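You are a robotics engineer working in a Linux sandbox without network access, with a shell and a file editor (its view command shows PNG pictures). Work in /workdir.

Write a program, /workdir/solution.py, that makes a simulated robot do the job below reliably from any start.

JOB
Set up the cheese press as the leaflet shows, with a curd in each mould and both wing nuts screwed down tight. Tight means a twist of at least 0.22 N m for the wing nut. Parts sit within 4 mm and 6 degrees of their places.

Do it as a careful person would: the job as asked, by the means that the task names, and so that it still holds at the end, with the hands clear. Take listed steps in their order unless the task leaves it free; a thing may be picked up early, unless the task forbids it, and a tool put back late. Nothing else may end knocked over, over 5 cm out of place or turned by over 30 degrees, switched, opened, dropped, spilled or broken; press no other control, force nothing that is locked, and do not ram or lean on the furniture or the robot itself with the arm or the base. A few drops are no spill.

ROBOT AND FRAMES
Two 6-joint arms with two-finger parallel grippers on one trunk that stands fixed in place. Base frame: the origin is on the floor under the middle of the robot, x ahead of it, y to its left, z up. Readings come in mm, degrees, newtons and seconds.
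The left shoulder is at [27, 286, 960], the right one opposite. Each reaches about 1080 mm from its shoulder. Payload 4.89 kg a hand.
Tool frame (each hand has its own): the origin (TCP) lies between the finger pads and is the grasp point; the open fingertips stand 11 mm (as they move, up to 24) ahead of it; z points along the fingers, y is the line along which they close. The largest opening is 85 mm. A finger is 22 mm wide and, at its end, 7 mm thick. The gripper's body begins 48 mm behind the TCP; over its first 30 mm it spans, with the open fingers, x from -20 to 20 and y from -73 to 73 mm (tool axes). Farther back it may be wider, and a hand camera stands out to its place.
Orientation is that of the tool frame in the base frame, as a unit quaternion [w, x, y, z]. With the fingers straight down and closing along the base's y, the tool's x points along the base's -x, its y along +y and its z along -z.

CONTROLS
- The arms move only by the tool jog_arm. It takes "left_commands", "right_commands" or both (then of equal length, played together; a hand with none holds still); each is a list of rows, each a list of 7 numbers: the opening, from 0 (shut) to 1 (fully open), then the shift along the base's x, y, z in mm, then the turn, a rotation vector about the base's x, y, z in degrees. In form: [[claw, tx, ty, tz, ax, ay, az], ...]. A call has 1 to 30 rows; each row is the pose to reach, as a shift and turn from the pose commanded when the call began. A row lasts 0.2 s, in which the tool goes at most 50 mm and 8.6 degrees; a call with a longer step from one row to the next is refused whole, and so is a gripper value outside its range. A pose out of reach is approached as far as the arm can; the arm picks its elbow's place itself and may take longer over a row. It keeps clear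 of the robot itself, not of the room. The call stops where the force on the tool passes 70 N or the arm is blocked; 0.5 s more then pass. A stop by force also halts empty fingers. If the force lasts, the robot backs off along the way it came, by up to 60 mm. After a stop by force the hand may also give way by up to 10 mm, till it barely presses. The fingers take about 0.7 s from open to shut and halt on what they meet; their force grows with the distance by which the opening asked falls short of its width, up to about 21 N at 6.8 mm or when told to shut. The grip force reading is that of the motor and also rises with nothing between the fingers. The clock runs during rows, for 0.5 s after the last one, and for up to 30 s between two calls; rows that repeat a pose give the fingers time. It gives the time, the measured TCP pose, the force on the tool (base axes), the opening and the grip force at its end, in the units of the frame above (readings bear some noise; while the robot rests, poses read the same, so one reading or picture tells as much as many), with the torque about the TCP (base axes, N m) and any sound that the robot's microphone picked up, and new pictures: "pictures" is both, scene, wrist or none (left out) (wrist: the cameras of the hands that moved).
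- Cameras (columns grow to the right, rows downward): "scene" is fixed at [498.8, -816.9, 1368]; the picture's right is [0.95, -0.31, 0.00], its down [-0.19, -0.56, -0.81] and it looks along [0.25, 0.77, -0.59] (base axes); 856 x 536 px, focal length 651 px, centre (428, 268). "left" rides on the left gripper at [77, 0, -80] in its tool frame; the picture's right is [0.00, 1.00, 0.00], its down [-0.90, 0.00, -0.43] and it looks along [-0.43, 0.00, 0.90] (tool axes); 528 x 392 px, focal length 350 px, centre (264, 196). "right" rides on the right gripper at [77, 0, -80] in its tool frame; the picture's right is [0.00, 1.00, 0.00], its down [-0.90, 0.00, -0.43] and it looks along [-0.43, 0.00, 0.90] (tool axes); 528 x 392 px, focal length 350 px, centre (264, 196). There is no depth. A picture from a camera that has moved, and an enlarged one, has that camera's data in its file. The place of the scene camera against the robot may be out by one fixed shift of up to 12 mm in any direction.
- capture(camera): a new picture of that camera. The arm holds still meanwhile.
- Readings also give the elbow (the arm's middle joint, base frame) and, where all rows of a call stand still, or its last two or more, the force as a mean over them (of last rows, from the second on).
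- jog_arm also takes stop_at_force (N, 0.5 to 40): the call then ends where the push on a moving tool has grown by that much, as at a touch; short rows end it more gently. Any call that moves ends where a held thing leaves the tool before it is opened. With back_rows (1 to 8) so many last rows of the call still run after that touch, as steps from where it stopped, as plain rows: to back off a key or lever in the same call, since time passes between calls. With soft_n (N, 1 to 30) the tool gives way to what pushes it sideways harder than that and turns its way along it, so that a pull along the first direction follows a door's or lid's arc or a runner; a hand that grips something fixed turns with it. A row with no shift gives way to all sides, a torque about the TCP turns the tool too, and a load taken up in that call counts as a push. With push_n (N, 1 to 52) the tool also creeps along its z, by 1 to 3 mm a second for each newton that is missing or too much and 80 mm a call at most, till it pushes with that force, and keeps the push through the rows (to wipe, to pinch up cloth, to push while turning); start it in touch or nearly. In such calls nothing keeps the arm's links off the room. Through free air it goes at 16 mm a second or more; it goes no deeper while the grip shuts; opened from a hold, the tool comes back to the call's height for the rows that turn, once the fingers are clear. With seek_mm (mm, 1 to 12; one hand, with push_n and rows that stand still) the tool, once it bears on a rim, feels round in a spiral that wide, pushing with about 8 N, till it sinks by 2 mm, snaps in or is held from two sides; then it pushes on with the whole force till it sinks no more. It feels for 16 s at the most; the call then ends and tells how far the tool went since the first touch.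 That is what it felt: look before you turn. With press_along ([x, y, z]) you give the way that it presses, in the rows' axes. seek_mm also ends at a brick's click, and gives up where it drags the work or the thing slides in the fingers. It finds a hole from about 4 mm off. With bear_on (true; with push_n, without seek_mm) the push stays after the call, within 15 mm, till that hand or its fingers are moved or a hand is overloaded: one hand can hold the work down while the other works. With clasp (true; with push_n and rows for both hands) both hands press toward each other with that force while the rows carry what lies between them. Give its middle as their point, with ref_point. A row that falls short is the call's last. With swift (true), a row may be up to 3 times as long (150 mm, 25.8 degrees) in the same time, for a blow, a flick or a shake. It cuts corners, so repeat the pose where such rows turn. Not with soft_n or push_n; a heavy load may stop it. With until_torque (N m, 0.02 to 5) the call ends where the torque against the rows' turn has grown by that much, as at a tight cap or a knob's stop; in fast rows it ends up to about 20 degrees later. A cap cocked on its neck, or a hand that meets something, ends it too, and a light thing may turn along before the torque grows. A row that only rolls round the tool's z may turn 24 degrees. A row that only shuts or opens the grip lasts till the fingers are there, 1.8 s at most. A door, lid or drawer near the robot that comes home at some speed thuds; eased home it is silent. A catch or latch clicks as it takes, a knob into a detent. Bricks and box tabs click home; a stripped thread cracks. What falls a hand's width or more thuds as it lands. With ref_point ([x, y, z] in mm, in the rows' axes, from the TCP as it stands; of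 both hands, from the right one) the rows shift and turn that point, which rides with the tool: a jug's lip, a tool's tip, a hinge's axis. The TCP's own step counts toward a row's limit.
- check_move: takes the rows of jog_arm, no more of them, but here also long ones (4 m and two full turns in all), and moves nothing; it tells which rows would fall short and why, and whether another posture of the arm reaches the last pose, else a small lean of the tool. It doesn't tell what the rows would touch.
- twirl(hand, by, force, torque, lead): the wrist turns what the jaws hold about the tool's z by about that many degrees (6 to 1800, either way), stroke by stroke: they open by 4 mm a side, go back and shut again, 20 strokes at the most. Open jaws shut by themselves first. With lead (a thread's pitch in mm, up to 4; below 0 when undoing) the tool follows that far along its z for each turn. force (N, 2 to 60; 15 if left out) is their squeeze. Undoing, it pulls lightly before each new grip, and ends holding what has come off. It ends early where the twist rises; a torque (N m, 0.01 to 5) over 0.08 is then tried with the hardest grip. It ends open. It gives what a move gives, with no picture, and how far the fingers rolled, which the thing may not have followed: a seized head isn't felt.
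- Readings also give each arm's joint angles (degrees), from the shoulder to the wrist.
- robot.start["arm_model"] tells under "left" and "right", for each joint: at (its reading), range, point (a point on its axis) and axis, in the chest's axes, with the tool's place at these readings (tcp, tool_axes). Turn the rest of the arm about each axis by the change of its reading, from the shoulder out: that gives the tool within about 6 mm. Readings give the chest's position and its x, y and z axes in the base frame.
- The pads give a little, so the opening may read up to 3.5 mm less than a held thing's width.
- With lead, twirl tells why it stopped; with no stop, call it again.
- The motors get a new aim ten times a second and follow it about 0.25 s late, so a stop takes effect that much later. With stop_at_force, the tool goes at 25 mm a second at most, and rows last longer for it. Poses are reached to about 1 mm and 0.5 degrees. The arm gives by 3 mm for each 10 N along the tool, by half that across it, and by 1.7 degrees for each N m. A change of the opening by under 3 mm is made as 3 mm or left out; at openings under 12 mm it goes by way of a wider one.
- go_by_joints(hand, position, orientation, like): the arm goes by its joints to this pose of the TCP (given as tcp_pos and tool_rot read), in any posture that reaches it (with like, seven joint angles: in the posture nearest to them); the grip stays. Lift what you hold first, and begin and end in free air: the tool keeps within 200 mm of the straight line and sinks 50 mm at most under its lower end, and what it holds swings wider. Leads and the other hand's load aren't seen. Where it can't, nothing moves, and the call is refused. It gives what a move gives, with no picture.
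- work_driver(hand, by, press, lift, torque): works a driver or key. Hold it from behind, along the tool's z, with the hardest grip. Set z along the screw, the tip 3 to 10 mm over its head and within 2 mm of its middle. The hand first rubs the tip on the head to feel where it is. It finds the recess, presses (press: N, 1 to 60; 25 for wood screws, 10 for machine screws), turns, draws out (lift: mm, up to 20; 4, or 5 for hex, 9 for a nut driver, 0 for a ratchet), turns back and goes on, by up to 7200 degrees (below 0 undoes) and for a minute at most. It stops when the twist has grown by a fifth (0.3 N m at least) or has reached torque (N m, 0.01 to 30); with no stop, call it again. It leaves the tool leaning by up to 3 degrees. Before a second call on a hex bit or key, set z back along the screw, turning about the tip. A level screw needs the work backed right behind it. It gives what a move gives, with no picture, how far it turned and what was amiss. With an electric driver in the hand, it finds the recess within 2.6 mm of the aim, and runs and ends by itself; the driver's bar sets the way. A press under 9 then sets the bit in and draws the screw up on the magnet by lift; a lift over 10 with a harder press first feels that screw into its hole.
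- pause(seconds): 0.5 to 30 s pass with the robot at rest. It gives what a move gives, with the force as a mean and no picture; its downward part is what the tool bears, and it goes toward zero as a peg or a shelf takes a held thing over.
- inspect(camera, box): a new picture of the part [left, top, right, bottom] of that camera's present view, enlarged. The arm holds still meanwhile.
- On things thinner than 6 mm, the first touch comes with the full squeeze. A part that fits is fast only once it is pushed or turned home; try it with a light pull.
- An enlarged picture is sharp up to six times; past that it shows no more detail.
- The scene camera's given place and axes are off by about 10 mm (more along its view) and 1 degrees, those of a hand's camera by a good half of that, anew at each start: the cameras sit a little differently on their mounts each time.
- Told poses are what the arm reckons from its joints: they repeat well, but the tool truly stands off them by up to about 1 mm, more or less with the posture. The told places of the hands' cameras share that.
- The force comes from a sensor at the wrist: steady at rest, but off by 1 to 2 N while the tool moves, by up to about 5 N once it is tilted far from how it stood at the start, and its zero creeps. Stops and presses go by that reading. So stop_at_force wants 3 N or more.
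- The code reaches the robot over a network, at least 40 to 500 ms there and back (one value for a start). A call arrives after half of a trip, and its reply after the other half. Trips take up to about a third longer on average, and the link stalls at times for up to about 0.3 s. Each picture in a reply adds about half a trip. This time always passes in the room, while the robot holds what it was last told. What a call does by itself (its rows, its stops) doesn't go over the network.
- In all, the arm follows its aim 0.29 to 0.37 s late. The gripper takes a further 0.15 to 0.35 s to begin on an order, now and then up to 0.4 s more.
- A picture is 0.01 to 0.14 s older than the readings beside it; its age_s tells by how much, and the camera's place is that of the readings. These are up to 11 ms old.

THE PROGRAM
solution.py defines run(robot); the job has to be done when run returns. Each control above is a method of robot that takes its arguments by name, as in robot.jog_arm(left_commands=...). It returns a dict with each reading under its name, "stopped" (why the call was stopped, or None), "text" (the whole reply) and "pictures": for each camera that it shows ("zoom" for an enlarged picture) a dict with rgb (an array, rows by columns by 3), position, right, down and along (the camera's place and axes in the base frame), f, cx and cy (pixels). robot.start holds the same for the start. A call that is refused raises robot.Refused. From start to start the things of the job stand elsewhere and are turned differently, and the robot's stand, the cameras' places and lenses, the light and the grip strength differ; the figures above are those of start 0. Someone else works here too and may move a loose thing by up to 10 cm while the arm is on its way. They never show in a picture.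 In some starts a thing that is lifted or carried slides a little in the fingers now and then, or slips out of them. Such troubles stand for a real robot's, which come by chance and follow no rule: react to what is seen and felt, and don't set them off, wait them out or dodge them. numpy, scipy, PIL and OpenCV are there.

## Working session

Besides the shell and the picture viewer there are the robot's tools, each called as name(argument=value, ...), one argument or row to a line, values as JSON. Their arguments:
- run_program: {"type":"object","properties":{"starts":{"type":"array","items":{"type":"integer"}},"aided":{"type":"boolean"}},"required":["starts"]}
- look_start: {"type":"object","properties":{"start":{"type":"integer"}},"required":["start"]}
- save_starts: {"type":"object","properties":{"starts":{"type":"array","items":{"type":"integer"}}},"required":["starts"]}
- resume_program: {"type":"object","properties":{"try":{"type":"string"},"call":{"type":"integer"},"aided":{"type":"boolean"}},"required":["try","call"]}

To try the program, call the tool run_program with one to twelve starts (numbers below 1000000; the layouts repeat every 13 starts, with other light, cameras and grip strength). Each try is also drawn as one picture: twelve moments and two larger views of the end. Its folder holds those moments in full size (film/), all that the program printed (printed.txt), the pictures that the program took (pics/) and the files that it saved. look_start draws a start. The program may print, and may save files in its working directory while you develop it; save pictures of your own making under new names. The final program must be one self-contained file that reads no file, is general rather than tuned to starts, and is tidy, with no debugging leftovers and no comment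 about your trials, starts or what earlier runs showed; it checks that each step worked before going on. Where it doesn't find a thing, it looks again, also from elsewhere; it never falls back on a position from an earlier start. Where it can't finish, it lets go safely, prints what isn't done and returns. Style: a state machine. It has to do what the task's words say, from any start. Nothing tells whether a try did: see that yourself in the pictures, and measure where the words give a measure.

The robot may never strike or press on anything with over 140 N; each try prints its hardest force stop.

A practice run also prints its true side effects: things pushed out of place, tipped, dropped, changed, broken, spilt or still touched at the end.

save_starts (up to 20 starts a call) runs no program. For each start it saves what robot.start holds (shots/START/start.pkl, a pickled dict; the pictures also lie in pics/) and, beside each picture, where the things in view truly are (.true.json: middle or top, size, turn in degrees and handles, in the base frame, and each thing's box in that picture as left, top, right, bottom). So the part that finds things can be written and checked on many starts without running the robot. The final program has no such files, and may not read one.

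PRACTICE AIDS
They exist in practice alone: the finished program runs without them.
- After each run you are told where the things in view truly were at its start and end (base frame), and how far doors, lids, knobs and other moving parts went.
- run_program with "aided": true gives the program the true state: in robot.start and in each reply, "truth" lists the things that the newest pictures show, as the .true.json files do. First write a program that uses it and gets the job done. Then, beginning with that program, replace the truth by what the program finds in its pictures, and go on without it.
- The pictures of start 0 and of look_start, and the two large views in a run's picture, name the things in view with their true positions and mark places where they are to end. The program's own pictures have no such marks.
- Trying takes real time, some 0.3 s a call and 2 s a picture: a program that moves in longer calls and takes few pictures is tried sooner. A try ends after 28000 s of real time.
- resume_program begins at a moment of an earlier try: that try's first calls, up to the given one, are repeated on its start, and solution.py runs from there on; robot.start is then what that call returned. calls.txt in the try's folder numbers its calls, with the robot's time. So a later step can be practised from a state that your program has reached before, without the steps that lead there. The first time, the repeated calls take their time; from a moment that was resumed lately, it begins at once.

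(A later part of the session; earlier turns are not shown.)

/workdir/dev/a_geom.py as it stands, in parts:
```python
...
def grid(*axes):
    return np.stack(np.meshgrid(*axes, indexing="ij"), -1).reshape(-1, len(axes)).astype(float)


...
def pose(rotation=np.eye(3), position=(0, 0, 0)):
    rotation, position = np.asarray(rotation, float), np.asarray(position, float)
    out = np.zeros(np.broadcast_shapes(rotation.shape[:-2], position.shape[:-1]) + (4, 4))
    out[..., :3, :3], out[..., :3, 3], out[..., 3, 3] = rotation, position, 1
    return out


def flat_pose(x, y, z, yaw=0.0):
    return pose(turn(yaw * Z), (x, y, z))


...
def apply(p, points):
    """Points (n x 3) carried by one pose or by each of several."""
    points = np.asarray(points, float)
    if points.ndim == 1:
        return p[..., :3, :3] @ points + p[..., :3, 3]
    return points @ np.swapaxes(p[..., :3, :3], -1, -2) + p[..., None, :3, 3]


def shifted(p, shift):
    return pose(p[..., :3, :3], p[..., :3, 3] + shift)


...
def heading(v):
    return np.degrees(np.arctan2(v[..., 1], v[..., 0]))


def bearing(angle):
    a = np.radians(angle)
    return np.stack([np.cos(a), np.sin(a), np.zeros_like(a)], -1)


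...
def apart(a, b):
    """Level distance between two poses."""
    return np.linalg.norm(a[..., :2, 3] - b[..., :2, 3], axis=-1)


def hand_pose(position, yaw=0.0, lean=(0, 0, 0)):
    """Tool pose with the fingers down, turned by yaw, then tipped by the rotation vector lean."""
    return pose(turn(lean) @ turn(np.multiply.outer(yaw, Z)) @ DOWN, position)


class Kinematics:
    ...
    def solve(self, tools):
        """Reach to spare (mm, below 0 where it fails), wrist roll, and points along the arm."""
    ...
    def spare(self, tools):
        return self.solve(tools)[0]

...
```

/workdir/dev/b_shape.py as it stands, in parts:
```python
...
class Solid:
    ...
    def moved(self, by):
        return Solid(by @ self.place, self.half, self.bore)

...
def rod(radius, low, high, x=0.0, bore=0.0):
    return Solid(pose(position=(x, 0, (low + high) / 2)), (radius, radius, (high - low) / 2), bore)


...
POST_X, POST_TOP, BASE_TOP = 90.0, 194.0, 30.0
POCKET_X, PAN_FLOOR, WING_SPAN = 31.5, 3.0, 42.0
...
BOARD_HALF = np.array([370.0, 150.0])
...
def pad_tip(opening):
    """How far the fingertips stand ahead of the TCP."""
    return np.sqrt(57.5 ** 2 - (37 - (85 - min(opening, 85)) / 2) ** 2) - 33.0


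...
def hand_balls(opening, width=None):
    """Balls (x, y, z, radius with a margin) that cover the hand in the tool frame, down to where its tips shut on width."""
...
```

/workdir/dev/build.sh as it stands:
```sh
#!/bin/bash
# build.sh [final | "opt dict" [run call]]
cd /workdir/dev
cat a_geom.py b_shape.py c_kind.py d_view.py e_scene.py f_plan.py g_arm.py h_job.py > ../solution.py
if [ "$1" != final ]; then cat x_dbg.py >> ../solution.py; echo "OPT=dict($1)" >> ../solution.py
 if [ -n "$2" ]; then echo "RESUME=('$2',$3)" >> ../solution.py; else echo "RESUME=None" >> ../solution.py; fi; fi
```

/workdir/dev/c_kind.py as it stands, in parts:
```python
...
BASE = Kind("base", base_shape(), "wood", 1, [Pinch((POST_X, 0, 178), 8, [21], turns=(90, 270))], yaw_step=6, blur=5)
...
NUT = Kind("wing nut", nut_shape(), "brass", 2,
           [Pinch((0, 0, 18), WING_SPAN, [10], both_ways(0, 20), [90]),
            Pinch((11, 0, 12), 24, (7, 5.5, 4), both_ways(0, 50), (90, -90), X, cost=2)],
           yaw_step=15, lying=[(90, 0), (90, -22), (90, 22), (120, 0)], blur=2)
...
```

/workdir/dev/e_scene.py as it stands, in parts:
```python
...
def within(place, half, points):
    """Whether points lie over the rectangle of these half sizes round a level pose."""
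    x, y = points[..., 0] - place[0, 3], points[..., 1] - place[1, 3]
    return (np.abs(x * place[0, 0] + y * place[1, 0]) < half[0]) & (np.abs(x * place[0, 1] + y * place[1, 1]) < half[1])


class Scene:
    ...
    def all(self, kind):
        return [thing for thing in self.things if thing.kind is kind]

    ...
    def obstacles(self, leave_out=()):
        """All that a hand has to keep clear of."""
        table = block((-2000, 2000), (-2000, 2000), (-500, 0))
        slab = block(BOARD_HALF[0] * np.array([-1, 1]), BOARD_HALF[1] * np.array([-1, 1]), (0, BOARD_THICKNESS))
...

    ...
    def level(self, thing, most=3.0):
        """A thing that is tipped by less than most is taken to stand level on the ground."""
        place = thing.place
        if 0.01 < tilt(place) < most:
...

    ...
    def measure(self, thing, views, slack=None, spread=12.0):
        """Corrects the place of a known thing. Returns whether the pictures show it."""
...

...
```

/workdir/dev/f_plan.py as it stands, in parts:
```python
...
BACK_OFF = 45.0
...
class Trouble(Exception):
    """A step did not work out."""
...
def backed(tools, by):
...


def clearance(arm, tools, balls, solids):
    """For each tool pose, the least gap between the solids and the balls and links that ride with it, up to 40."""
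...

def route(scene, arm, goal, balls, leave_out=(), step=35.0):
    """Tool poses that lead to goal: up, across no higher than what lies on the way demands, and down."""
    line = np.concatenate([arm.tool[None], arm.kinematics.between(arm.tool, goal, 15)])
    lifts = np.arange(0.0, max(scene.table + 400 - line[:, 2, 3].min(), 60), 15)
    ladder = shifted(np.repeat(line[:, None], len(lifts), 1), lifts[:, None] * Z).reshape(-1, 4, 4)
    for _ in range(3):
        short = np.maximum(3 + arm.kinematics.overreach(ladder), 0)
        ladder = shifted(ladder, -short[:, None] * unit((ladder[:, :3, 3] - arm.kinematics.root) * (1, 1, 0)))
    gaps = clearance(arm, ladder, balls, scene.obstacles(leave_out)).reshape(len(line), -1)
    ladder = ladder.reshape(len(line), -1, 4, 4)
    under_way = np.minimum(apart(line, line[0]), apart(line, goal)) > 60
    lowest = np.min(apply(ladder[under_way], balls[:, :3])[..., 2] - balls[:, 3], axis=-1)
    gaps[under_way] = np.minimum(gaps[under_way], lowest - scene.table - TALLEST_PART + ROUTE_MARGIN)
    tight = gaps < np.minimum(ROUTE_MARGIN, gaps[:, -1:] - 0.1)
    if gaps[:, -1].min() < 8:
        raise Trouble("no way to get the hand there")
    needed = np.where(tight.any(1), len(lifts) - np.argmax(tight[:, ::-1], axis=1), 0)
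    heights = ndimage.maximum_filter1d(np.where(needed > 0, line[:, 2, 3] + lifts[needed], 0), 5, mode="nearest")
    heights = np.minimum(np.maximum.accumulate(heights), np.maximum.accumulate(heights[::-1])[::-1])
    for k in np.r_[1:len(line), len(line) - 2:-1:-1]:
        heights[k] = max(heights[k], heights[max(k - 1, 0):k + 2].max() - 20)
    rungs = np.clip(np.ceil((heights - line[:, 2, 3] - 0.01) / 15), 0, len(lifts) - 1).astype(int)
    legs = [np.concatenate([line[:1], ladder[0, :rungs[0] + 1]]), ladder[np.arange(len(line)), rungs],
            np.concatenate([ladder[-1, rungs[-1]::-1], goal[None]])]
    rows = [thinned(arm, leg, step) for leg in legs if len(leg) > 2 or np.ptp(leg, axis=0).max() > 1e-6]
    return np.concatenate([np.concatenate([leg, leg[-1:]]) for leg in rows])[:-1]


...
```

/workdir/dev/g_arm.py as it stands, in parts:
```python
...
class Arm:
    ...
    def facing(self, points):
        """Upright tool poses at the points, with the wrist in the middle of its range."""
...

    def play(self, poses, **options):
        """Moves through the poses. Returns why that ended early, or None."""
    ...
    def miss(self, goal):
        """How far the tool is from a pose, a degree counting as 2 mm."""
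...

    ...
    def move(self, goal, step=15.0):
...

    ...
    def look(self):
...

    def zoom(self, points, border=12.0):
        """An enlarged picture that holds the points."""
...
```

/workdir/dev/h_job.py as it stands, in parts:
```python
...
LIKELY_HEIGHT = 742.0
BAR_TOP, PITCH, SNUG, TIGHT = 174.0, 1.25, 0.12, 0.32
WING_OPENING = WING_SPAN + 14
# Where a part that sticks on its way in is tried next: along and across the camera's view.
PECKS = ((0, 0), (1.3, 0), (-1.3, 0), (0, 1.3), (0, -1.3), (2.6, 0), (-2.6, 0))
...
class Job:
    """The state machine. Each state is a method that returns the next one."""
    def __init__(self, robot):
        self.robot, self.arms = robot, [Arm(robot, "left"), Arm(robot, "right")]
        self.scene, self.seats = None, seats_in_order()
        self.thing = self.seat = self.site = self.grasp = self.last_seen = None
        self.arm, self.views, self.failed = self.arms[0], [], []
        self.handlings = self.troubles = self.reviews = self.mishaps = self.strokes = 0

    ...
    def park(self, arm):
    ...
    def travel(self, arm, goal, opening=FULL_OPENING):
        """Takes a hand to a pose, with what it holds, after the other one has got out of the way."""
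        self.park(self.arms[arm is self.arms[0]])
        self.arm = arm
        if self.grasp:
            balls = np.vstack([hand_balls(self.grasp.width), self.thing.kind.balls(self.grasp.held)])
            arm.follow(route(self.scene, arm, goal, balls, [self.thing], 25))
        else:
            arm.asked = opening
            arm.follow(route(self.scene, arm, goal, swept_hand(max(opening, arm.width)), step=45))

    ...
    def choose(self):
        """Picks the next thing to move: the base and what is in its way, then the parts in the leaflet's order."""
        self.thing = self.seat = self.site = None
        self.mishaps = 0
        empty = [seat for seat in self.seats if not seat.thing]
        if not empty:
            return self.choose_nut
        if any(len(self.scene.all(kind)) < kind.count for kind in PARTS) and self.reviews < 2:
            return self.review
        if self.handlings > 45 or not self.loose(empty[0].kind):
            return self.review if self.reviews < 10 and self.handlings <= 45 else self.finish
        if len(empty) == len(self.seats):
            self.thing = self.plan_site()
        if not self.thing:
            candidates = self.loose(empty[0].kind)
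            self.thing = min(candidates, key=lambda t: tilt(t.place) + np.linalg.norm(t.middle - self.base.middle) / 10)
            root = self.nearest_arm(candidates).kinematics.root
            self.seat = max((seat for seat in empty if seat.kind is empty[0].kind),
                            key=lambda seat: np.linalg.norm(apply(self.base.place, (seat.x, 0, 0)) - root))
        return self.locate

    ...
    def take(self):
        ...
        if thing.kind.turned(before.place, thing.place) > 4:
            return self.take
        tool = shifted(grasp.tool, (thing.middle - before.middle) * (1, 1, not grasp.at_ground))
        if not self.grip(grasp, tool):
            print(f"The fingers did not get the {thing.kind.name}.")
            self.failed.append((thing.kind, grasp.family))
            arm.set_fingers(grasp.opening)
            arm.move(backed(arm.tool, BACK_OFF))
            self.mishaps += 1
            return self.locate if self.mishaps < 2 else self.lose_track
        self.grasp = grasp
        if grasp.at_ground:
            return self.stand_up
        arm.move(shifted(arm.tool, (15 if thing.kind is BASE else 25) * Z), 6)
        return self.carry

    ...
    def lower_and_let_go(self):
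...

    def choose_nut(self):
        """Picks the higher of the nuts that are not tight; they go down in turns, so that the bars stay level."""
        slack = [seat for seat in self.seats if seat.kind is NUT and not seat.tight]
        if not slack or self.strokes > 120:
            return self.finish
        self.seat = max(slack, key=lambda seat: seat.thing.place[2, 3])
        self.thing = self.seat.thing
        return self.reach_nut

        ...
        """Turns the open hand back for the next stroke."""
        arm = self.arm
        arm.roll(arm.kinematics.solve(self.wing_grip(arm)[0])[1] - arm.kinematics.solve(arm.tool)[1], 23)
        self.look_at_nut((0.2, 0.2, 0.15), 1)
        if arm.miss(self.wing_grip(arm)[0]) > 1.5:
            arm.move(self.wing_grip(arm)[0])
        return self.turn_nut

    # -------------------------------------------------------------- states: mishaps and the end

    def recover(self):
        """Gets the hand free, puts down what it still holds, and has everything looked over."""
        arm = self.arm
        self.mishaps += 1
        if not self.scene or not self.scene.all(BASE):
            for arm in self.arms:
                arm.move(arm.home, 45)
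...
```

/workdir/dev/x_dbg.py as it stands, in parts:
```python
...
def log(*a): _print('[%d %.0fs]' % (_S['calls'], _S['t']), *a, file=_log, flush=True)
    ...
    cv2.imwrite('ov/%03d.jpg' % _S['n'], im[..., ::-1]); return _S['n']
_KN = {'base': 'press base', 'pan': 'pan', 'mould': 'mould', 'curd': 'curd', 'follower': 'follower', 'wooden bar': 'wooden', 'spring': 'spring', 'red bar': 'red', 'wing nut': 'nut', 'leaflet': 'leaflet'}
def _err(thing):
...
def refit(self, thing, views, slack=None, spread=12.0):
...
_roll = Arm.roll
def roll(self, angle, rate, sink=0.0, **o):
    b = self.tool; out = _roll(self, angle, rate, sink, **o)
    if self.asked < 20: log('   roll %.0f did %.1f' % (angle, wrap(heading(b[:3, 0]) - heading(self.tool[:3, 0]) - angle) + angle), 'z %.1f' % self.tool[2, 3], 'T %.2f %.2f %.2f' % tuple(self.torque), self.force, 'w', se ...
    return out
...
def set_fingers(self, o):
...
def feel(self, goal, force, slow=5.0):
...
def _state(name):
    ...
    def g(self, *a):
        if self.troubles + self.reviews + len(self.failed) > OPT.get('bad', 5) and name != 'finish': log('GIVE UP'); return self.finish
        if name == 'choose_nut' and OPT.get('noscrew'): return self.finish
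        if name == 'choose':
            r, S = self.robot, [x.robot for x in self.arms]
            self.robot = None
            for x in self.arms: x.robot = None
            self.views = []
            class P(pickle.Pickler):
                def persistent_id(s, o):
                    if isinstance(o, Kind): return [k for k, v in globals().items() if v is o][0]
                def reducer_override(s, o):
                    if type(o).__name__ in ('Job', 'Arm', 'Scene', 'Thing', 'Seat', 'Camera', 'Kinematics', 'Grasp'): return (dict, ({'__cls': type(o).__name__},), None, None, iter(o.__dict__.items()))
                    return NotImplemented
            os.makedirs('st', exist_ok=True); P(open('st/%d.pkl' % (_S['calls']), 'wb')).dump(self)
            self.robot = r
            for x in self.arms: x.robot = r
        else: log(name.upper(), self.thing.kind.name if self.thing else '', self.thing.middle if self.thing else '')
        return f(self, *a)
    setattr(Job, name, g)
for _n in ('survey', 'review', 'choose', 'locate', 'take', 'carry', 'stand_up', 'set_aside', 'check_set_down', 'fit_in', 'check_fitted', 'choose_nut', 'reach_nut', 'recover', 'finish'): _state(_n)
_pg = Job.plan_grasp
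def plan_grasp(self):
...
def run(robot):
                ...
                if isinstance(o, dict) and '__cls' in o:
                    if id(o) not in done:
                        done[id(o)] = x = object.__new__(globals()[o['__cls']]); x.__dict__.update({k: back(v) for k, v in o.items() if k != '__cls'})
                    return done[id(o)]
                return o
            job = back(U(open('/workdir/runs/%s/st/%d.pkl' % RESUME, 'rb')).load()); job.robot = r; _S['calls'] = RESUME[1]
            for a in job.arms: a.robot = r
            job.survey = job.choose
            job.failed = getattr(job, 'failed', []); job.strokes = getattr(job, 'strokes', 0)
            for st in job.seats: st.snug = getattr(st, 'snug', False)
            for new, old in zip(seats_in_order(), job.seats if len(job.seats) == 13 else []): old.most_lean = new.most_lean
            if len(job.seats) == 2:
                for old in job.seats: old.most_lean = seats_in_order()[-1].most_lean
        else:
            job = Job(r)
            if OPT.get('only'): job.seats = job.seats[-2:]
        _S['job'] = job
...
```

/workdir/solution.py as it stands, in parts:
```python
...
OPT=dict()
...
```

```bash
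cd /workdir/runs/020_start0 && cut -c1-130 log.txt | grep -v '^  ' | grep -v -E "feel left None|CHOOSE_NUT" | sed -e 's/wing nut//' | head -130
```

```text
[339 0s] REACH_NUT  [ 709.6 -184.   935.2]
[341 717s]    fit#1  0.69/0.83 moved [ 0.1 -0.2 -0. ] 0.0 tilt 0.0 z 181.9 ERR [-0.3 -0.2  0.2] tilt 0
[345 726s]    roll 161 did 161.2 z 953.3 T 0.03 -0.09 0.02 [1.1 2.8 0. ] w 41.6
[348 730s]    fit#2  0.70/0.83 moved [ 0.1 -0.4 -0. ] 0.2 tilt 0.0 z 181.3 ERR [-0.2 -0.7 -0.4] tilt 0
[351 738s]    roll 179 did 179.3 z 952.5 T -0.01 -0.09 0.03 [-0.6  0.  -0.2] w 42.1
[354 741s]    fit#3  0.71/0.85 moved [-0. -0. -0.] 0.4 tilt 0.0 z 180.7 ERR [-0.2  0.3  0. ] tilt 0
[356 748s]    roll 180 did 180.0 z 951.8 T 0.10 -0.06 0.03 [ 2.4 -0.6 -0.4] w 42.1
[359 751s]    fit#4  0.67/0.81 moved [-0.1 -0.  -0. ] 0.2 tilt 0.0 z 180.0 ERR [-0.3  0.3 -0.7] tilt 0
[361 757s]    roll 180 did 180.3 z 951.7 T 0.04 -0.13 0.03 [ 0.8 -0.8  2.5] w 42.1
[364 760s]    fit#5  0.69/0.83 moved [-0.  -0.1 -0. ] 0.6 tilt 0.0 z 179.4 ERR [-0.3  0.2 -0.3] tilt 0
[367 768s]    roll 180 did 179.9 z 950.2 T -0.06 -0.19 0.02 [-0.2 -0.5  0. ] w 42.1
[370 771s]    fit#6  0.67/0.83 moved [-0.7 -0.5  0. ] 0.6 tilt 0.0 z 178.7 ERR [ 0.  -0.3  0.1] tilt 0
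[373 779s]    roll 180 did 180.0 z 950.6 T 0.09 -0.12 0.04 [ 1.3  2.  -0.2] w 42.1
[376 783s]    fit#7  0.67/0.83 moved [-0.5 -0.3 -0. ] 0.5 tilt 0.0 z 178.1 ERR [-0.5 -0.6 -0.6] tilt 0
[379 790s]    roll 180 did 179.9 z 949.6 T 0.17 -0.03 0.02 [-0.7 -0.5  0.4] w 41.6
[382 794s]    fit#8  0.63/0.78 moved [-0.1 -0.  -0. ] 0.0 tilt 0.0 z 177.4 ERR [-0.6 -0.6 -0.2] tilt 0
[384 801s]    roll 180 did 180.0 z 948.3 T 0.00 -0.10 0.02 [-0.2  0.1 -0.6] w 42.1
[387 804s]    fit#9  0.66/0.82 moved [-0.  0. -0.] 0.6 tilt 0.0 z 176.8 ERR [-0.6 -0.6  0.1] tilt 0
[389 810s]    roll 180 did 179.9 z 948.4 T 0.19 0.10 0.02 [-0.3 -0.4 -0.3] w 41.6
[392 814s]    fit#10  0.66/0.82 moved [-0.  0. -0.] 0.1 tilt 0.0 z 176.2 ERR [-0.6 -0.6 -0.5] tilt 0
[394 820s]    roll 180 did 180.1 z 947.7 T 0.05 -0.05 0.01 [-0.4 -0.5 -0.5] w 41.6
[397 824s]    fit#11  0.65/0.81 moved [-0.1  0.  -0. ] 0.2 tilt 0.0 z 175.5 ERR [-0.7 -0.6 -0.1] tilt 0
[399 830s]    roll 180 did 180.0 z 946.7 T 0.07 -0.06 0.02 [-1.  -0.4 -0.5] w 42.1
[402 833s]    fit#12  0.62/0.80 moved [ 0.  -0.1 -0. ] 0.6 tilt 0.0 z 174.9 ERR [-0.7 -0.6 -0.8] tilt 0
[405 841s]    roll 180 did 180.3 z 946.4 T 0.00 -0.04 0.02 [3.5 1.7 1.6] w 42.1
[407 844s] REACH_NUT  [799.7 -27.7 935.2]
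[410 854s]    fit#13  0.54/0.75 moved [-0.4 -2.5 -0.2] 0.5 tilt 0.0 z 181.6 ERR [ 0.3 -0.2 -0. ] tilt 0
[414 864s]    roll 180 did 180.4 z 952.6 T 0.10 -0.11 0.03 [0.6 1.5 0.4] w 42.1
[417 867s]    fit#14  0.63/0.81 moved [ 0.3 -0.3  0. ] 1.0 tilt 0.0 z 181.0 ERR [ 0.5 -0.5  0.4] tilt 0
[420 874s]    roll 180 did 180.1 z 952.5 T 0.09 -0.07 0.04 [ 1.3  2.7 -0.5] w 42.1
[423 878s]    fit#15  0.60/0.79 moved [ 0.8 -0.7  0. ] 1.0 tilt 0.0 z 180.4 ERR [ 0.3 -0.2 -0.2] tilt 0
[426 886s]    roll 180 did 180.2 z 951.7 T 0.08 -0.07 0.05 [ 0.9  2.6 -0.9] w 41.6
[429 889s]    fit#16  0.56/0.75 moved [ 1.1 -0.1 -0. ] 1.2 tilt 0.0 z 179.8 ERR [ 0.5 -0.3  0.1] tilt 0
[432 896s]    roll 180 did 179.9 z 950.6 T 0.05 -0.11 0.04 [-0.7 -0.2 -0.3] w 42.1
[435 899s]    fit#17  0.56/0.76 moved [ 0.7 -0.4  0. ] 1.7 tilt 0.0 z 179.2 ERR [ 0.1 -0.8 -0.5] tilt 0
[438 906s]    roll 180 did 180.1 z 950.4 T 0.08 -0.06 0.03 [ 1.   2.6 -0.9] w 42.1
[441 910s]    fit#18  0.57/0.77 moved [ 0.6 -0.3  0. ] 2.0 tilt 0.0 z 178.5 ERR [ 0.7 -0.1 -0.1] tilt 0
[444 917s]    roll 180 did 180.0 z 950.1 T 0.09 -0.15 0.03 [-1.7  2.6 -0.4] w 42.1
[447 921s]    fit#19  0.54/0.77 moved [ 1.1 -0.5  0. ] 0.0 tilt 0.0 z 177.9 ERR [ 0.8 -0.6  0.3] tilt 0
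[450 927s]    roll 180 did 180.0 z 949.1 T 0.05 -0.12 0.03 [-1.  -0.5 -1.2] w 42.1
[453 931s]    fit#20  0.55/0.78 moved [ 0.9 -0.   0. ] 0.2 tilt 0.0 z 177.3 ERR [ 0.7 -0.7 -0.3] tilt 0
[455 936s]    roll 180 did 180.3 z 947.8 T -0.04 0.00 0.03 [ 0.6 -0.2  0.7] w 42.1
[458 940s]    fit#21  0.56/0.79 moved [-0.1 -0.   0. ] 1.7 tilt 0.0 z 176.7 ERR [ 0.6 -0.7  0. ] tilt 0
[461 947s]    roll 180 did 179.7 z 948.5 T 0.01 -0.10 0.04 [-0.1  0.7  0. ] w 42.1
[464 951s]    fit#22  0.51/0.75 moved [ 0.1 -0.  -0. ] 1.1 tilt 0.0 z 176.0 ERR [-0.3 -0.7  0.4] tilt 0
[467 958s]    roll 180 did 180.0 z 947.4 T 0.15 -0.05 0.05 [ 0.8 -0.2  0.7] w 42.1
[470 962s]    fit#23  0.53/0.79 moved [ 0.5 -0.5  0. ] 1.3 tilt 0.0 z 175.4 ERR [ 0.2 -1.2 -0.2] tilt 0
[473 968s]    roll 180 did 179.9 z 947.3 T 0.04 -0.03 0.05 [0.9 3.1 0.3] w 42.1
[476 972s]    fit#24  0.52/0.77 moved [ 1.  -0.6 -0. ] 1.0 tilt 0.0 z 174.8 ERR [ 0.2 -0.8  0.1] tilt 0
[479 979s]    roll 180 did 180.2 z 946.5 T 0.10 -0.06 0.10 [1.6 2.3 0.3] w 42.1
[482 983s]    fit#25  0.52/0.75 moved [ 0.8 -0.4  0. ] 0.2 tilt 0.0 z 174.2 ERR [-0.  -0.1 -0.5] tilt 0
[485 987s]    stop: stopped in row 3 (right hand): the torque grew by the amount asked; the commanded pose is  [-0.9, -1.0, -1.2] 
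[485 987s]    roll 180 did 26.6 z 945.2 T 0.13 -0.13 -0.08 [-0.9 -1.  -1.2] w 41.6
[488 990s]    fit#26  0.52/0.75 moved [-0. -0. -0.] 0.2 tilt 0.0 z 174.1 ERR [-0.  -1.2  0.4] tilt 0
[491 1006s]    roll 180 did 179.8 z 944.4 T 0.12 -0.12 0.03 [2.3 1.1 1.8] w 18.5
[493 1009s] REACH_NUT  [ 708.3 -185.6  927.6]
[495 1014s]    fit#27  0.56/0.77 moved [ 1.8 -3.2 -0. ] 2.6 tilt 0.0 z 174.2 ERR [ 0.2 -0.8 -0.4] tilt 0
[499 1020s]    stop: stopped in row 2 (right hand): the torque grew by the amount asked; the commanded pose is  [-0.5, -0.2, -0.9]
[499 1020s]    roll 178 did 0.9 z 946.5 T -0.03 -0.09 -0.19 [-0.5 -0.2 -0.9] w 42.1
[502 1023s]    fit#28  0.55/0.75 moved [-0.1  0.1 -0. ] 5.4 tilt 0.0 z 174.2 ERR [ 0.1 -0.7 -0.4] tilt 0
[505 1034s]    stop: stopped in row 29 (right hand): the torque grew by the amount asked; the commanded pose is [-0.1, 0.6, -0.4] 
[505 1034s]    roll 180 did 112.5 z 946.0 T 0.04 -0.02 0.08 [-0.1  0.6 -0.4] w 17.9
[508 1038s]    fit#29  0.41/0.60 moved [ 0.6 -1.   0. ] 63.4 tilt 0.0 z 173.8 ERR [-0.3  1.3 -0.8] tilt 0
[508 1038s] ** Trouble: the  is not where it was
[508 1038s] RECOVER  [ 710.1 -188.7  927.2]
[510 1041s] REVIEW  [ 710.1 -188.7  927.2]
[542 1094s]    search base 1 [('0.56', [760.0, -115.0, 839.0], 0)]
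[542 1094s]    fit#30 base 0.78/0.79 moved [ 4.9 -9.6  0.2] 2.7 tilt 0.1 z 0.1 ERR [-0.4 -0.3 -0.5] tilt 0
[542 1094s]    fit#31 base 0.81/0.81 moved [-0.  0. -0.] 0.0 tilt 0.0 z 0.1 ERR [-0.5 -0.3 -0.4] tilt 0
[542 1094s] REACH_NUT  [ 711.  -196.1  927.4]
[544 1106s]    fit#32  0.51/0.74 moved [0.3 4.4 0.2] 61.1 tilt 0.0 z 174.3 ERR [ 0.3 -0.7 -0.4] tilt 0
[548 1122s]    stop: stopped in row 30 (right hand): the torque grew by the amount asked; the commanded pose is [-0.9, -0.8, 0.0] 
[548 1122s]    roll 180 did 118.6 z 945.9 T 0.09 -0.12 0.09 [-0.9 -0.8  0. ] w 17.9
[551 1126s]    fit#33  0.47/0.73 moved [-1.  1.  0.] 63.1 tilt 0.0 z 173.9 ERR [ 0.3 -0.6 -0.8] tilt 0
[555 1144s]    stop: stopped in row 14 (right hand): the torque grew by the amount asked; the commanded pose is [-0.4, -0.2, 0.7] 
[555 1144s]    roll 180 did 168.6 z 945.7 T 0.02 -0.03 0.03 [-0.4 -0.2  0.7] w 18.5
[557 1147s] REACH_NUT  [815.2 -46.3 927.1]
[560 1156s]    fit#34  0.02/0.06 moved [-0.  -0.1 -0. ] 4.4 tilt 0.0 z 173.7 ERR [-23.8  16.5   0. ] tilt 0
[560 1156s] ** Trouble: the  is not where it was
[560 1156s] RECOVER  [815.2 -46.3 927.1]
[562 1159s] REVIEW  [815.2 -46.3 927.1]
[594 1214s]    search base 1 [('0.59', [775.0, -127.0, 838.0], 0)]
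[594 1214s]    fit#35 base 0.32/0.34 moved [ 12.5 -12.   -0. ] 5.9 tilt 0.1 z 0.1 ERR [-3.9 -0.3 -0.4] tilt 0
[594 1214s]    fit#36 base 0.80/0.80 moved [ 0. -0.  0.] 0.0 tilt 0.1 z -0.1 ERR [-0.7  0.2 -0.6] tilt 0
[594 1214s] REACH_NUT  [844.5 -71.6 926.9]
[596 1224s]    fit#37  0.25/0.38 moved [-3.7  1.6 -0. ] 72.7 tilt 0.1 z 173.5 ERR [ 1.8 -7.  -0.1] tilt 0
[596 1224s] ** Trouble: the  is not where it was
[596 1224s] GIVE UP
[596 1224s] FINISH  [844.5 -71.6 926.9]
[597 1228s] ** Not done: a  is not tight; a wing nut is not tight.
```

```bash
cd /workdir/dev && sed -n 1,62p b_shape.py; grep -n "def base_shape" -B8 -A24 b_shape.py
```

```text
# ---------------------------------------------------------------- shapes

class Solid:
    """A box given by its middle and half sizes or, with a bore (which may be 0), a tube about its own z."""

    def __init__(self, place, half, bore=None):
        self.place, self.half, self.bore, self.round = place, np.array(half, float), bore, bore is not None
        self.back = inverse(place)

    def moved(self, by):
        return Solid(by @ self.place, self.half, self.bore)

    def distance(self, points):
        p = points @ self.back[:3, :3].T + self.back[:3, 3]
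        if self.round:
            gaps = np.hypot(p[..., 0], p[..., 1]) - self.half[0], np.abs(p[..., 2]) - self.half[2]
        else:
            gaps = [np.abs(p[..., k]) - self.half[k] for k in range(3)]
        return np.sqrt(sum(np.maximum(g, 0) ** 2 for g in gaps)) + np.minimum(np.maximum.reduce(gaps), 0)

    def surface(self, spacing):
        """Points spread over the surface."""
        ticks = [np.linspace(-h, h, 1 + int(np.ceil(2 * h / spacing))) for h in self.half]
        if self.round:
            rim = self.half[0] * bearing(np.linspace(0, 360, 4 * len(ticks[0]), endpoint=False))
            points = np.vstack([rim + z * Z for z in ticks[2]] + [0.5 * rim[::2] + z * Z for z in ticks[2][[0, -1]]])
        else:
            points = grid(*ticks)
            points = points[np.any(np.abs(points) > self.half - 1e-6, axis=1)]
        return apply(self.place, points)

    def hides(self, points, eye, grow):
        """Whether the solid, grown by so much, stands between each point and the eye."""
        half = np.maximum(self.half + grow, 0.01)
        origin = apply(self.back, eye)
        ray = apply(self.back, points) - origin
        ray[np.abs(ray) < 1e-9] = 1e-9
        first, last = (-half - origin) / ray, (half - origin) / ray
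        first, last = np.minimum(first, last), np.maximum(first, last)
        if self.round:
            a, b = ray[:, 0] ** 2 + ray[:, 1] ** 2, ray[:, :2] @ origin[:2]
            root = np.sqrt(np.maximum(b * b - a * (origin[:2] @ origin[:2] - half[0] ** 2), 0))
            first[:, :2], last[:, :2] = ((-b - root) / a)[:, None], ((-b + root) / a)[:, None]
        first, last = np.maximum(first.max(1), 0), np.minimum(last.min(1), 1)
        if not self.bore:
            return first < last
        widest = np.maximum(*(np.hypot(*(origin[:2] + t[:, None] * ray[:, :2]).T) for t in (first, last)))
        return (first < last) & (widest > self.bore - grow)


def block(x, y, z):
    """A box from its three spans."""
    spans = np.sort(np.array([x, y, z], float), axis=1)
    return Solid(pose(position=spans.mean(1)), (spans[:, 1] - spans[:, 0]) / 2)


def rod(radius, low, high, x=0.0, bore=0.0):
    return Solid(pose(position=(x, 0, (low + high) / 2)), (radius, radius, (high - low) / 2), bore)


150-
151-POST_X, POST_TOP, BASE_TOP = 90.0, 194.0, 30.0
152-POCKET_X, PAN_FLOOR, WING_SPAN = 31.5, 3.0, 42.0
153-BOARD_THICKNESS, RAIL_HEIGHT = 12.0, 9.0
154-BOARD_HALF = np.array([370.0, 150.0])
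155-BASE_HALF = np.array([115.0, 65.0])
156-
157-
158:def base_shape():
159-    s = Shape(6)
160-    s.slab(229.5, 129.5, 2, 26.8)
161-    s.rectangle(143.4, 75.4, 33.1)
162-    s.rectangle(131.4, 64.3, 33.1)
163-    for x in (-POST_X, POST_X):
164-        s.ring(9.15, 31.4, x)
165-        s.ring(3.05, POST_TOP, x)
166-        s.barrel(3.7, 34, 146, x)
167-        s.barrel(4.1, 146, POST_TOP - 1, x)
168-    s.paint_grid(np.linspace(-105, 105, 8), (-55, -45, 45, 55), BASE_TOP, Z)
169-    return s
170-
171-
172-def post_shape():
173-    """The upper end of a post, its origin under it at the foot of the base."""
174-    s = Shape(1.5)
175-    s.ring(3.05, POST_TOP)
176-    s.barrel(4.1, 150, POST_TOP - 1)
177-    return s
178-
179-
180-def board_shape():
181-    s = Shape(12)
182-    s.solids += [block((x - 5, x + 5), (-15, 135), (BOARD_THICKNESS, BOARD_THICKNESS + RAIL_HEIGHT)) for x in (200, 310)]
```

```bash
cd /workdir/dev && python3 - <<'E'
def sub(f, old, new):
    s=open(f).read(); assert s.count(old)==1, (f, old, s.count(old)); open(f,'w').write(s.replace(old,new))
s=open('h_job.py').read()
old=s[s.index("    def choose_nut("):s.index("    # -------------------------------------------------------------- states: mishaps")]
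new='''    def nut_seats(self):
        return [seat for seat in self.seats if seat.kind is NUT]

    def hold_base(self):
        """One hand presses the base onto the board, or it would turn with the nuts that the other hand screws down."""
        tops = np.array([seat.thing.middle + 30 * Z for seat in self.nut_seats()])
        self.worker = max(self.arms, key=lambda arm: arm.kinematics.spare(arm.facing(tops)).min())
        arm = self.arms[self.worker is self.arms[0]]
        tool = pressing_pose(self.scene, arm, room_for_turning(self.worker, tops))
        if tool is not None:
            self.travel(arm, backed(tool, BACK_OFF), 0)
            base = self.scene.refit(self.base, [arm.look()], (4, 4, 0.05, 0.02, 0.02, 2))
            if base.support < 0.4 or apart(base.place, self.base.place) > 5:
                raise Trouble("the press is not where it was")
            arm.move(tool)
            if arm.feel(shifted(tool, -12 * Z), 4, 12) is None:
                raise Trouble("the fingers do not meet the base")
            self.holder = arm
            arm.play(np.array([arm.tool] * 8), push_n=HOLDING_FORCE, press_along=[0, 0, -1], bear_on=True)
        return self.choose_nut

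    def release_base(self):
        arm, self.holder = self.holder, None
        if arm:
            arm.move(shifted(backed(arm.tool, 20), 10 * Z), 6)

    def choose_nut(self):
        """Picks the higher of the nuts that are not tight; they go down in turns, so that the bars stay level."""
        slack = [seat for seat in self.nut_seats() if not seat.tight]
        if not slack or self.strokes > MOST_STROKES:
            return self.finish
        self.seat = max(slack, key=lambda seat: seat.thing.place[2, 3])
        self.thing = self.seat.thing
        return self.reach_nut

    def fork(self):
        """The tool pose, with the wrist wound back, in which the fingers stand beside the hub and behind the wings."""
        place = self.thing.place
        tools = hand_pose(apply(place, (0, 0, 5 + pad_tip(FORK_OPENING))), heading(place[:3, 0]) + np.array([-15, 165]))
        rolls = self.worker.kinematics.solve(tools)[1]
        return tools[np.argmin(np.where(rolls > -MOST_ROLL, rolls, np.inf))]

    def look_at_nut(self, slack, spread):
        """Corrects the place of the nut on its post."""
        nut = self.thing
        if not self.scene.measure(nut, [self.worker.zoom(apply(nut.place, NUT.hull))], (*slack, 0.05, 0.05, 10), spread):
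            raise Trouble("the wing nut is not where it was")

    def reach_nut(self):
        """Brings the open fingers down round the wings."""
        arm = self.worker
        self.travel(arm, shifted(self.fork(), 30 * Z), WING_OPENING)
        self.look_at_nut((1, 1, 0.5), 4)
        arm.move(shifted(self.fork(), 20 * Z))
        if (arm.feel(self.fork(), 5) or 0) > 2.5:
            raise Trouble("the fingers do not get round the wing nut")
        return self.turn_nut

    def turn_nut(self):
        """One stroke of up to half a turn: fast while the nut runs freely, slowly up to the full twist near the bar."""
        arm, seat, nut = self.worker, self.seat, self.thing
        other, = [other for other in self.nut_seats() if other is not seat]
        bar_top = self.base.place[2, 3] + BAR_TOP
        self.strokes += 1
        seat.snug |= nut.place[2, 3] < bar_top + 0.8
        rate, twist = (4, TIGHT) if seat.snug else (15, SNUG)
        start = arm.wrist_roll()
        angle = min(180 + FORK_PLAY, MOST_ROLL - start, 30 * rate)
        arm.set_fingers(FORK_OPENING)
        resists = "torque" in (arm.roll(angle, rate, PITCH * angle / 360, until_torque=twist) or "")
        turned = max(arm.wrist_roll() - start - FORK_PLAY, 0)
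        nut.place = flat_pose(*nut.place[:2, 3], nut.place[2, 3] - PITCH * turned / 360, heading(nut.place[:3, 0]) - turned)
        seat.tight, seat.snug = resists and seat.snug, resists or seat.snug
        other.tight &= turned < 20
        if resists and OPT.get('probe'):
            for k in range(OPT['probe']):
                arm.roll(1.5, 2)
                if arm.torque[2] > 0.33: break
        arm.set_fingers(WING_OPENING)
        ahead = nut.place[2, 3] < min(bar_top + 0.8, other.thing.place[2, 3] - 0.3) and not other.tight
        if seat.tight or ahead or self.strokes > MOST_STROKES:
            arm.move(shifted(arm.tool, 30 * Z))
            return self.choose_nut
        return self.wind_back

    def wind_back(self):
        """Turns the open hand back for the next stroke."""
        arm = self.worker
        arm.roll(arm.wrist_roll(self.fork()) - arm.wrist_roll(), 23)
        self.look_at_nut((0.2, 0.2, 0.15), 1)
        if arm.miss(self.fork()) > 2:
            arm.move(self.fork())
        return self.turn_nut

'''
sub('h_job.py',old,new)
sub('h_job.py',"""        if not empty:
            return self.choose_nut
""","""        if not empty:
            return self.hold_base
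""")
sub('h_job.py',"WING_OPENING = WING_SPAN + 14\n","""WING_OPENING, FORK_OPENING, FORK_PLAY = WING_SPAN + 14, 22.0, 25.0
MOST_ROLL, MOST_STROKES, HOLDING_FORCE = 155.0, 100, 20.0
""")
sub('h_job.py',"self.thing = self.seat = self.site = self.grasp = self.last_seen = None","self.thing = self.seat = self.site = self.grasp = self.last_seen = self.worker = self.holder = None")
sub('h_job.py',"""        self.park(self.arms[arm is self.arms[0]])
""","""        if not self.holder:
            self.park(self.arms[arm is self.arms[0]])
""")
sub('h_job.py',"""        self.mishaps += 1
        if not self.scene or""","""        self.mishaps += 1
        self.release_base()
        if not self.scene or""")
sub('h_job.py',"""        if self.grasp:
            self.lower_and_let_go()
        for arm in self.arms if self.scene else ():
            self.park(arm)
""","""        self.release_base()
        if self.grasp:
            self.lower_and_let_go()
        for arm in sorted(self.arms, key=lambda arm: arm is not self.arm) if self.scene else ():
            self.park(arm)
""")
sub('g_arm.py',"    def roll(self,",'''    def wrist_roll(self, tool=None):
        return float(self.kinematics.solve(self.tool if tool is None else tool)[1])

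    def roll(self,''')
sub('f_plan.py',"def route(",'''def room_for_turning(arm, points):
    """Solids that take in an arm whose upright hand turns right round at each of the points."""
    at = lambda point, solid: solid.moved(pose(position=point))
    hands = [at(point, rod(*size)) for point in points for size in ((70, -40, 300), (130, 30, 150))]
    return hands + [at(point, rod(90, -90, 90)) for point in arm.kinematics.solve(arm.facing(points))[2].reshape(-1, 3)]


def pressing_pose(scene, arm, keep_out):
    """A tool pose with the shut fingers just over a spot of the base that they can bear on, or None."""
    base, balls = scene.all(BASE)[0], hand_balls(0)
    x, y, yaw, way, lean = grid((-95, -50, 0, 50, 95), (-52, 52), np.arange(0, 360, 45), np.arange(0, 360, 30), (25, 40, 55)).T
    spots = apply(base.place, np.c_[x, y, np.full(len(x), BASE_TOP)])
    tools = backed(hand_pose(spots, yaw, lean[:, None] * bearing(way)), pad_tip(0))
    tools = shifted(tools, (spots[:, 2] + 6 - np.min(apply(tools, balls[:, :3])[..., 2] - balls[:, 3], axis=1))[:, None] * Z)
    ways = [backed(tools, BACK_OFF), shifted(backed(tools, BACK_OFF), 50 * Z)]
    costs = rate(arm, tools, ways, balls, scene.obstacles()) + lean / 50 + np.abs(x) / 100
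    costs[~within(scene.board.place, BOARD_HALF - 5, spots)] = np.inf
    left = np.isfinite(costs)
    if left.any():
        gaps = clearance(arm, tools[left], balls, keep_out)
        costs[left] += np.where(gaps > 0, (40 - gaps) / 20, np.inf)
    return tools[np.argmin(costs)] if np.isfinite(costs.min()) else None


def route(''')
sub('x_dbg.py',"'choose_nut', 'reach_nut',","'hold_base', 'choose_nut', 'reach_nut',")
sub('x_dbg.py',"name == 'choose_nut'","name == 'hold_base'")
sub('x_dbg.py',"job.strokes = getattr(job, 'strokes', 0)","job.strokes = getattr(job, 'strokes', 0); job.holder = None")
sub('x_dbg.py',"if self.asked < 20: log(","if self.asked < 30: log(")
sub('x_dbg.py',"_pg = Job.plan_grasp","""_pp = pressing_pose
def pressing_pose(*a):
    t0 = time.time(); t = _pp(*a); log('   pressing', None if t is None else (t[:3, 3], t[:3, 2], t[:3, 0]), '%.1f s' % (time.time() - t0)); return t
_pg = Job.plan_grasp""")
E
./build.sh "probe=12,bad=3" 018_start0 339
```

```text
(no output)
```

resume_program(
  try="018_start0",
  call=339,
  aided=true,
)

```text
start 0: the program ran to its end; ended at 1059 s after 187 calls; force stops 0; side effects: none; picture: runs/021_start0/film.png
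truly, at the start (base frame, mm): cheese press base middle [823.0, -83.0, 839.0], turned -164.0 degrees; whey pan middle [896.0, 125.0, 750.0], turned -88.0 degrees; cheese mould middle [696.0, 168.0, 771.0], turned 144.0 degrees; fresh curd middle [703.0, 61.0, 766.0], turned 173.0 degrees; press follower middle [780.0, 248.0, 761.0], turned 16.0 degrees; press spring middle [702.0, -288.0, 757.0], turned 72.0 degrees; cheese mould middle [806.0, 131.0, 771.0], turned 131.0 degrees; fresh curd middle [710.0, 252.0, 766.0], turned 100.0 degrees; press follower middle [906.0, 273.0, 761.0], turned 161.0 degrees; press spring middle [950.0, -280.0, 757.0], turned 129.0 degrees; wooden press bar middle [826.0, -352.0, 758.0], turned -88.0 degrees; red top bar middle [906.0, -349.0, 757.0], turned -88.0 degrees; wing nut middle [690.0, -407.0, 751.0], turned 97.0 degrees; wing nut middle [753.0, -380.0, 751.0], turned -142.0 degrees; blue work board middle [798.0, -98.0, 740.0], turned -88.0 degrees
truly, at the end (base frame, mm): cheese press base middle [756.0, -107.0, 839.0], turned 60.0 degrees; whey pan middle [755.0, -107.0, 778.0], turned -120.0 degrees; cheese mould middle [771.0, -79.0, 803.0], turned 69.0 degrees; fresh curd middle [740.0, -135.0, 798.0], turned -98.0 degrees; press follower middle [739.0, -134.0, 841.0], turned 61.0 degrees; press spring middle [801.0, -29.0, 888.0], turned -89.0 degrees; cheese mould middle [739.0, -135.0, 803.0], turned 101.0 degrees; press follower middle [771.0, -80.0, 841.0], turned 56.0 degrees; press spring middle [712.0, -183.0, 889.0], turned 70.0 degrees; wooden press bar middle [756.0, -106.0, 867.0], turned -120.0 degrees; red top bar middle [755.0, -106.0, 910.0], turned 61.0 degrees; wing nut middle [711.0, -185.0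, 928.0], turned 86.0 degrees; wing nut middle [801.0, -29.0, 927.0], turned -26.0 degrees
placed 13 tight 2 troubles 0 reviews 1 handlings 16 real 989
```

```bash
cd /workdir/runs/021_start0 && cut -c1-150 log.txt | grep -v '^  ' | grep -v -E "feel left None|CHOOSE_NUT" | sed -e 's/wing nut//' > /tmp/l.txt; wc -l /tmp/l.txt; head -16 /tmp/l.txt; echo ...; tail -n +50 /tmp/l.txt | head -90
```

```text
82 /tmp/l.txt
[339 0s] HOLD_BASE  
[339 0s]    pressing (array([696. , -71.9, 804.8]), array([ 0.6, -0.3, -0.8]), array([-0.5,  0.6, -0.6])) 0.2 s
[342 722s]    fit#1 base 0.74/0.76 moved [-0.9 -0.2  0. ] 0.0 tilt 0.1 z -0.1 ERR [-1.3  0.1 -0.7] tilt 0
[344 727s]    feel left 2.5 [-0.1 -0.3 -0.1]
[345 729s] REACH_NUT  [ 709.6 -184.   935.2]
[347 734s]    fit#2  0.72/0.84 moved [ 0.3 -0.5 -0.1] 0.5 tilt 0.0 z 181.8 ERR [-0.2 -0.5  0.2] tilt 0
[351 743s]    roll 205 did 204.9 z 951.7 T 0.04 -0.02 0.03 [ 0.8 -0.6  0.2] w 22.9
[354 747s]    fit#3  0.68/0.82 moved [ 0.4 -0.3 -0. ] 1.1 tilt 0.0 z 181.2 ERR [ 0.2 -0.8 -0.4] tilt 0
[357 754s]    roll 205 did 204.8 z 951.5 T 0.06 -0.02 0.06 [-3.  -0.2 -1.2] w 22.4
[360 758s]    fit#4  0.70/0.80 moved [ 0. -0. -0.] 3.9 tilt 0.0 z 180.6 ERR [ 0.2 -0.8 -0.1] tilt 0
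[363 765s]    roll 205 did 205.0 z 950.8 T 0.09 -0.08 0.03 [-2.3 -0.3  0.8] w 23.1
[366 769s]    fit#5  0.67/0.81 moved [-0.  0.  0.] 1.5 tilt 0.0 z 180.0 ERR [ 0.1 -0.8  0.3] tilt 0
[369 776s]    roll 205 did 205.1 z 950.0 T 0.06 -0.11 0.04 [ 1.  -0.4 -1.8] w 22.4
[372 780s]    fit#6  0.68/0.82 moved [-0. -0. -0.] 1.1 tilt 0.0 z 179.3 ERR [ 0.1 -0.8 -0.3] tilt 0
[375 786s]    roll 205 did 205.0 z 949.2 T 0.08 -0.14 0.04 [ 1.  -0.5 -0.6] w 22.9
[378 790s]    fit#7  0.64/0.78 moved [-0.1 -0.  -0. ] 0.5 tilt 0.0 z 178.7 ERR [ 0.  -0.8  0. ] tilt 0
...
[474 972s]    roll 203 did 202.5 z 946.3 T 0.06 -0.08 0.04 [-2.7  0.1  0.2] w 22.9
[477 976s]    fit#24  0.61/0.78 moved [-0.  0.  0.] 0.6 tilt 0.0 z 175.6 ERR [ 0.2 -0.6 -0. ] tilt 0
[479 981s]    roll 205 did 205.2 z 945.4 T 0.06 -0.02 0.04 [-1.8  0.3  0.5] w 22.1
[482 985s]    fit#25  0.60/0.78 moved [ 0. -0.  0.] 0.6 tilt 0.0 z 175.0 ERR [ 0.3 -0.6  0.4] tilt 0
[485 993s]    roll 204 did 203.1 z 945.2 T 0.06 -0.05 0.12 [-3.6 -0.1 -0.2] w 23.7
[488 997s]    fit#26  0.61/0.77 moved [-0.  0.  0.] 0.2 tilt 0.0 z 174.4 ERR [-0.7 -0.6 -0.3] tilt 0
[490 1008s]    roll 120 did 119.5 z 944.7 T 0.17 -0.15 0.28 [-2.4  3.1 -0.2] w 25.5
[493 1012s]    fit#27  0.62/0.78 moved [ 1.1  0.8 -0. ] 3.6 tilt 0.0 z 174.1 ERR [0.3 0.2 0.4] tilt 0
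[496 1017s]    stop: stopped in row 9 (right hand): the torque grew by the amount asked; the commanded pose is  [1.9, -0.7, -0.9] w 23.7 
[496 1017s]    roll 120 did 29.7 z 944.0 T 0.07 -0.03 0.07 [ 1.9 -0.7 -0.9] w 23.7
[497 1018s]    roll 2 did 1.1 z 944.0 T 0.07 -0.10 0.18 [ 0.7 -0.7 -0.1] w 23.9
[498 1019s]    roll 2 did 1.3 z 944.0 T -0.02 -0.13 0.23 [ 1.  -0.2 -0.6] w 24.4
[499 1020s]    roll 2 did 1.6 z 944.0 T 0.10 -0.07 0.25 [ 1.5 -1.1 -0.3] w 24.7
[500 1021s]    roll 2 did 1.5 z 944.0 T 0.08 -0.13 0.27 [-2.6 -0.4 -0.4] w 25.2
[501 1022s]    roll 2 did 1.6 z 944.0 T 0.06 0.00 0.28 [ 1.2 -0.3 -0.5] w 25.2
[502 1023s]    roll 2 did 1.4 z 943.9 T 0.10 -0.01 0.29 [ 1.8 -0.9 -0.7] w 25.2
[503 1024s]    roll 2 did 1.6 z 943.9 T 0.05 0.04 0.31 [ 2.2 -0.8  0. ] w 25.2
[504 1025s]    roll 2 did 1.1 z 943.9 T -0.01 -0.05 0.30 [ 1.7 -0.4 -0.4] w 25.2
[505 1026s]    roll 2 did 1.7 z 943.9 T 0.05 -0.04 0.32 [ 1.8 -0.8 -0.2] w 25.2
[506 1026s]    roll 2 did 1.6 z 944.0 T 0.00 -0.04 0.33 [ 1.6 -0.4 -0.4] w 25.5
[507 1027s]    roll 2 did 1.4 z 944.0 T 0.06 0.00 0.33 [-2.4 -0.2 -0.5] w 25.5
[508 1028s]    roll 2 did 1.7 z 944.0 T 0.08 -0.11 0.35 [ 0.2 -1.1 -0.4] w 25.5
[510 1031s] REACH_NUT  [ 710.2 -184.9  927.6]
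[512 1034s]    fit#28  0.65/0.81 moved [ 0.6 -0.5  0. ] 0.2 tilt 0.0 z 174.3 ERR [-0.2 -0.4 -0.4] tilt 0
[516 1042s]    stop: stopped in row 9 (right hand): the torque grew by the amount asked; the commanded pose is  [0.6, -1.1, -0.4] w 23.7 
[516 1042s]    roll 120 did 27.3 z 944.6 T 0.01 -0.13 0.10 [ 0.6 -1.1 -0.4] w 23.7
[517 1043s]    stop: stopped in row 1 (right hand): the held thing left the tool; the commanded pose is now the [-1.0, -0.5, -0.5] w 23.9 
[517 1043s]    roll 2 did 1.5 z 944.3 T 0.15 -0.10 0.12 [-1.  -0.5 -0.5] w 23.9
[518 1044s]    roll 2 did 1.1 z 944.3 T 0.12 -0.07 0.24 [ 1.  -0.5  0.1] w 24.4
[519 1045s]    roll 2 did 1.2 z 944.3 T 0.20 -0.10 0.28 [ 1.6 -0.9 -0.7] w 24.7
[520 1046s]    roll 2 did 1.4 z 944.3 T 0.04 -0.15 0.38 [ 1.5  0.3 -0.6] w 25.5
[522 1049s] FINISH  [ 710.8 -185.4  927.6]
[526 1059s] ** The press is set up and both s are tight.
```

```bash
cd /workdir/dev && python3 - <<'E'
def sub(f, old, new):
    s=open(f).read(); assert s.count(old)==1, (f, old, s.count(old)); open(f,'w').write(s.replace(old,new))
sub('h_job.py',"""        if resists and OPT.get('probe'):
            for k in range(OPT['probe']):
                arm.roll(1.5, 2)
                if arm.torque[2] > 0.33: break
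""","")
sub('h_job.py',"1.25, 0.12, 0.32","1.25, 0.12, 0.35")
E
grep -n OPT a_geom.py b_shape.py c_kind.py d_view.py e_scene.py f_plan.py g_arm.py h_job.py; ./build.sh "bad=8"
```

```text
(no output)
```

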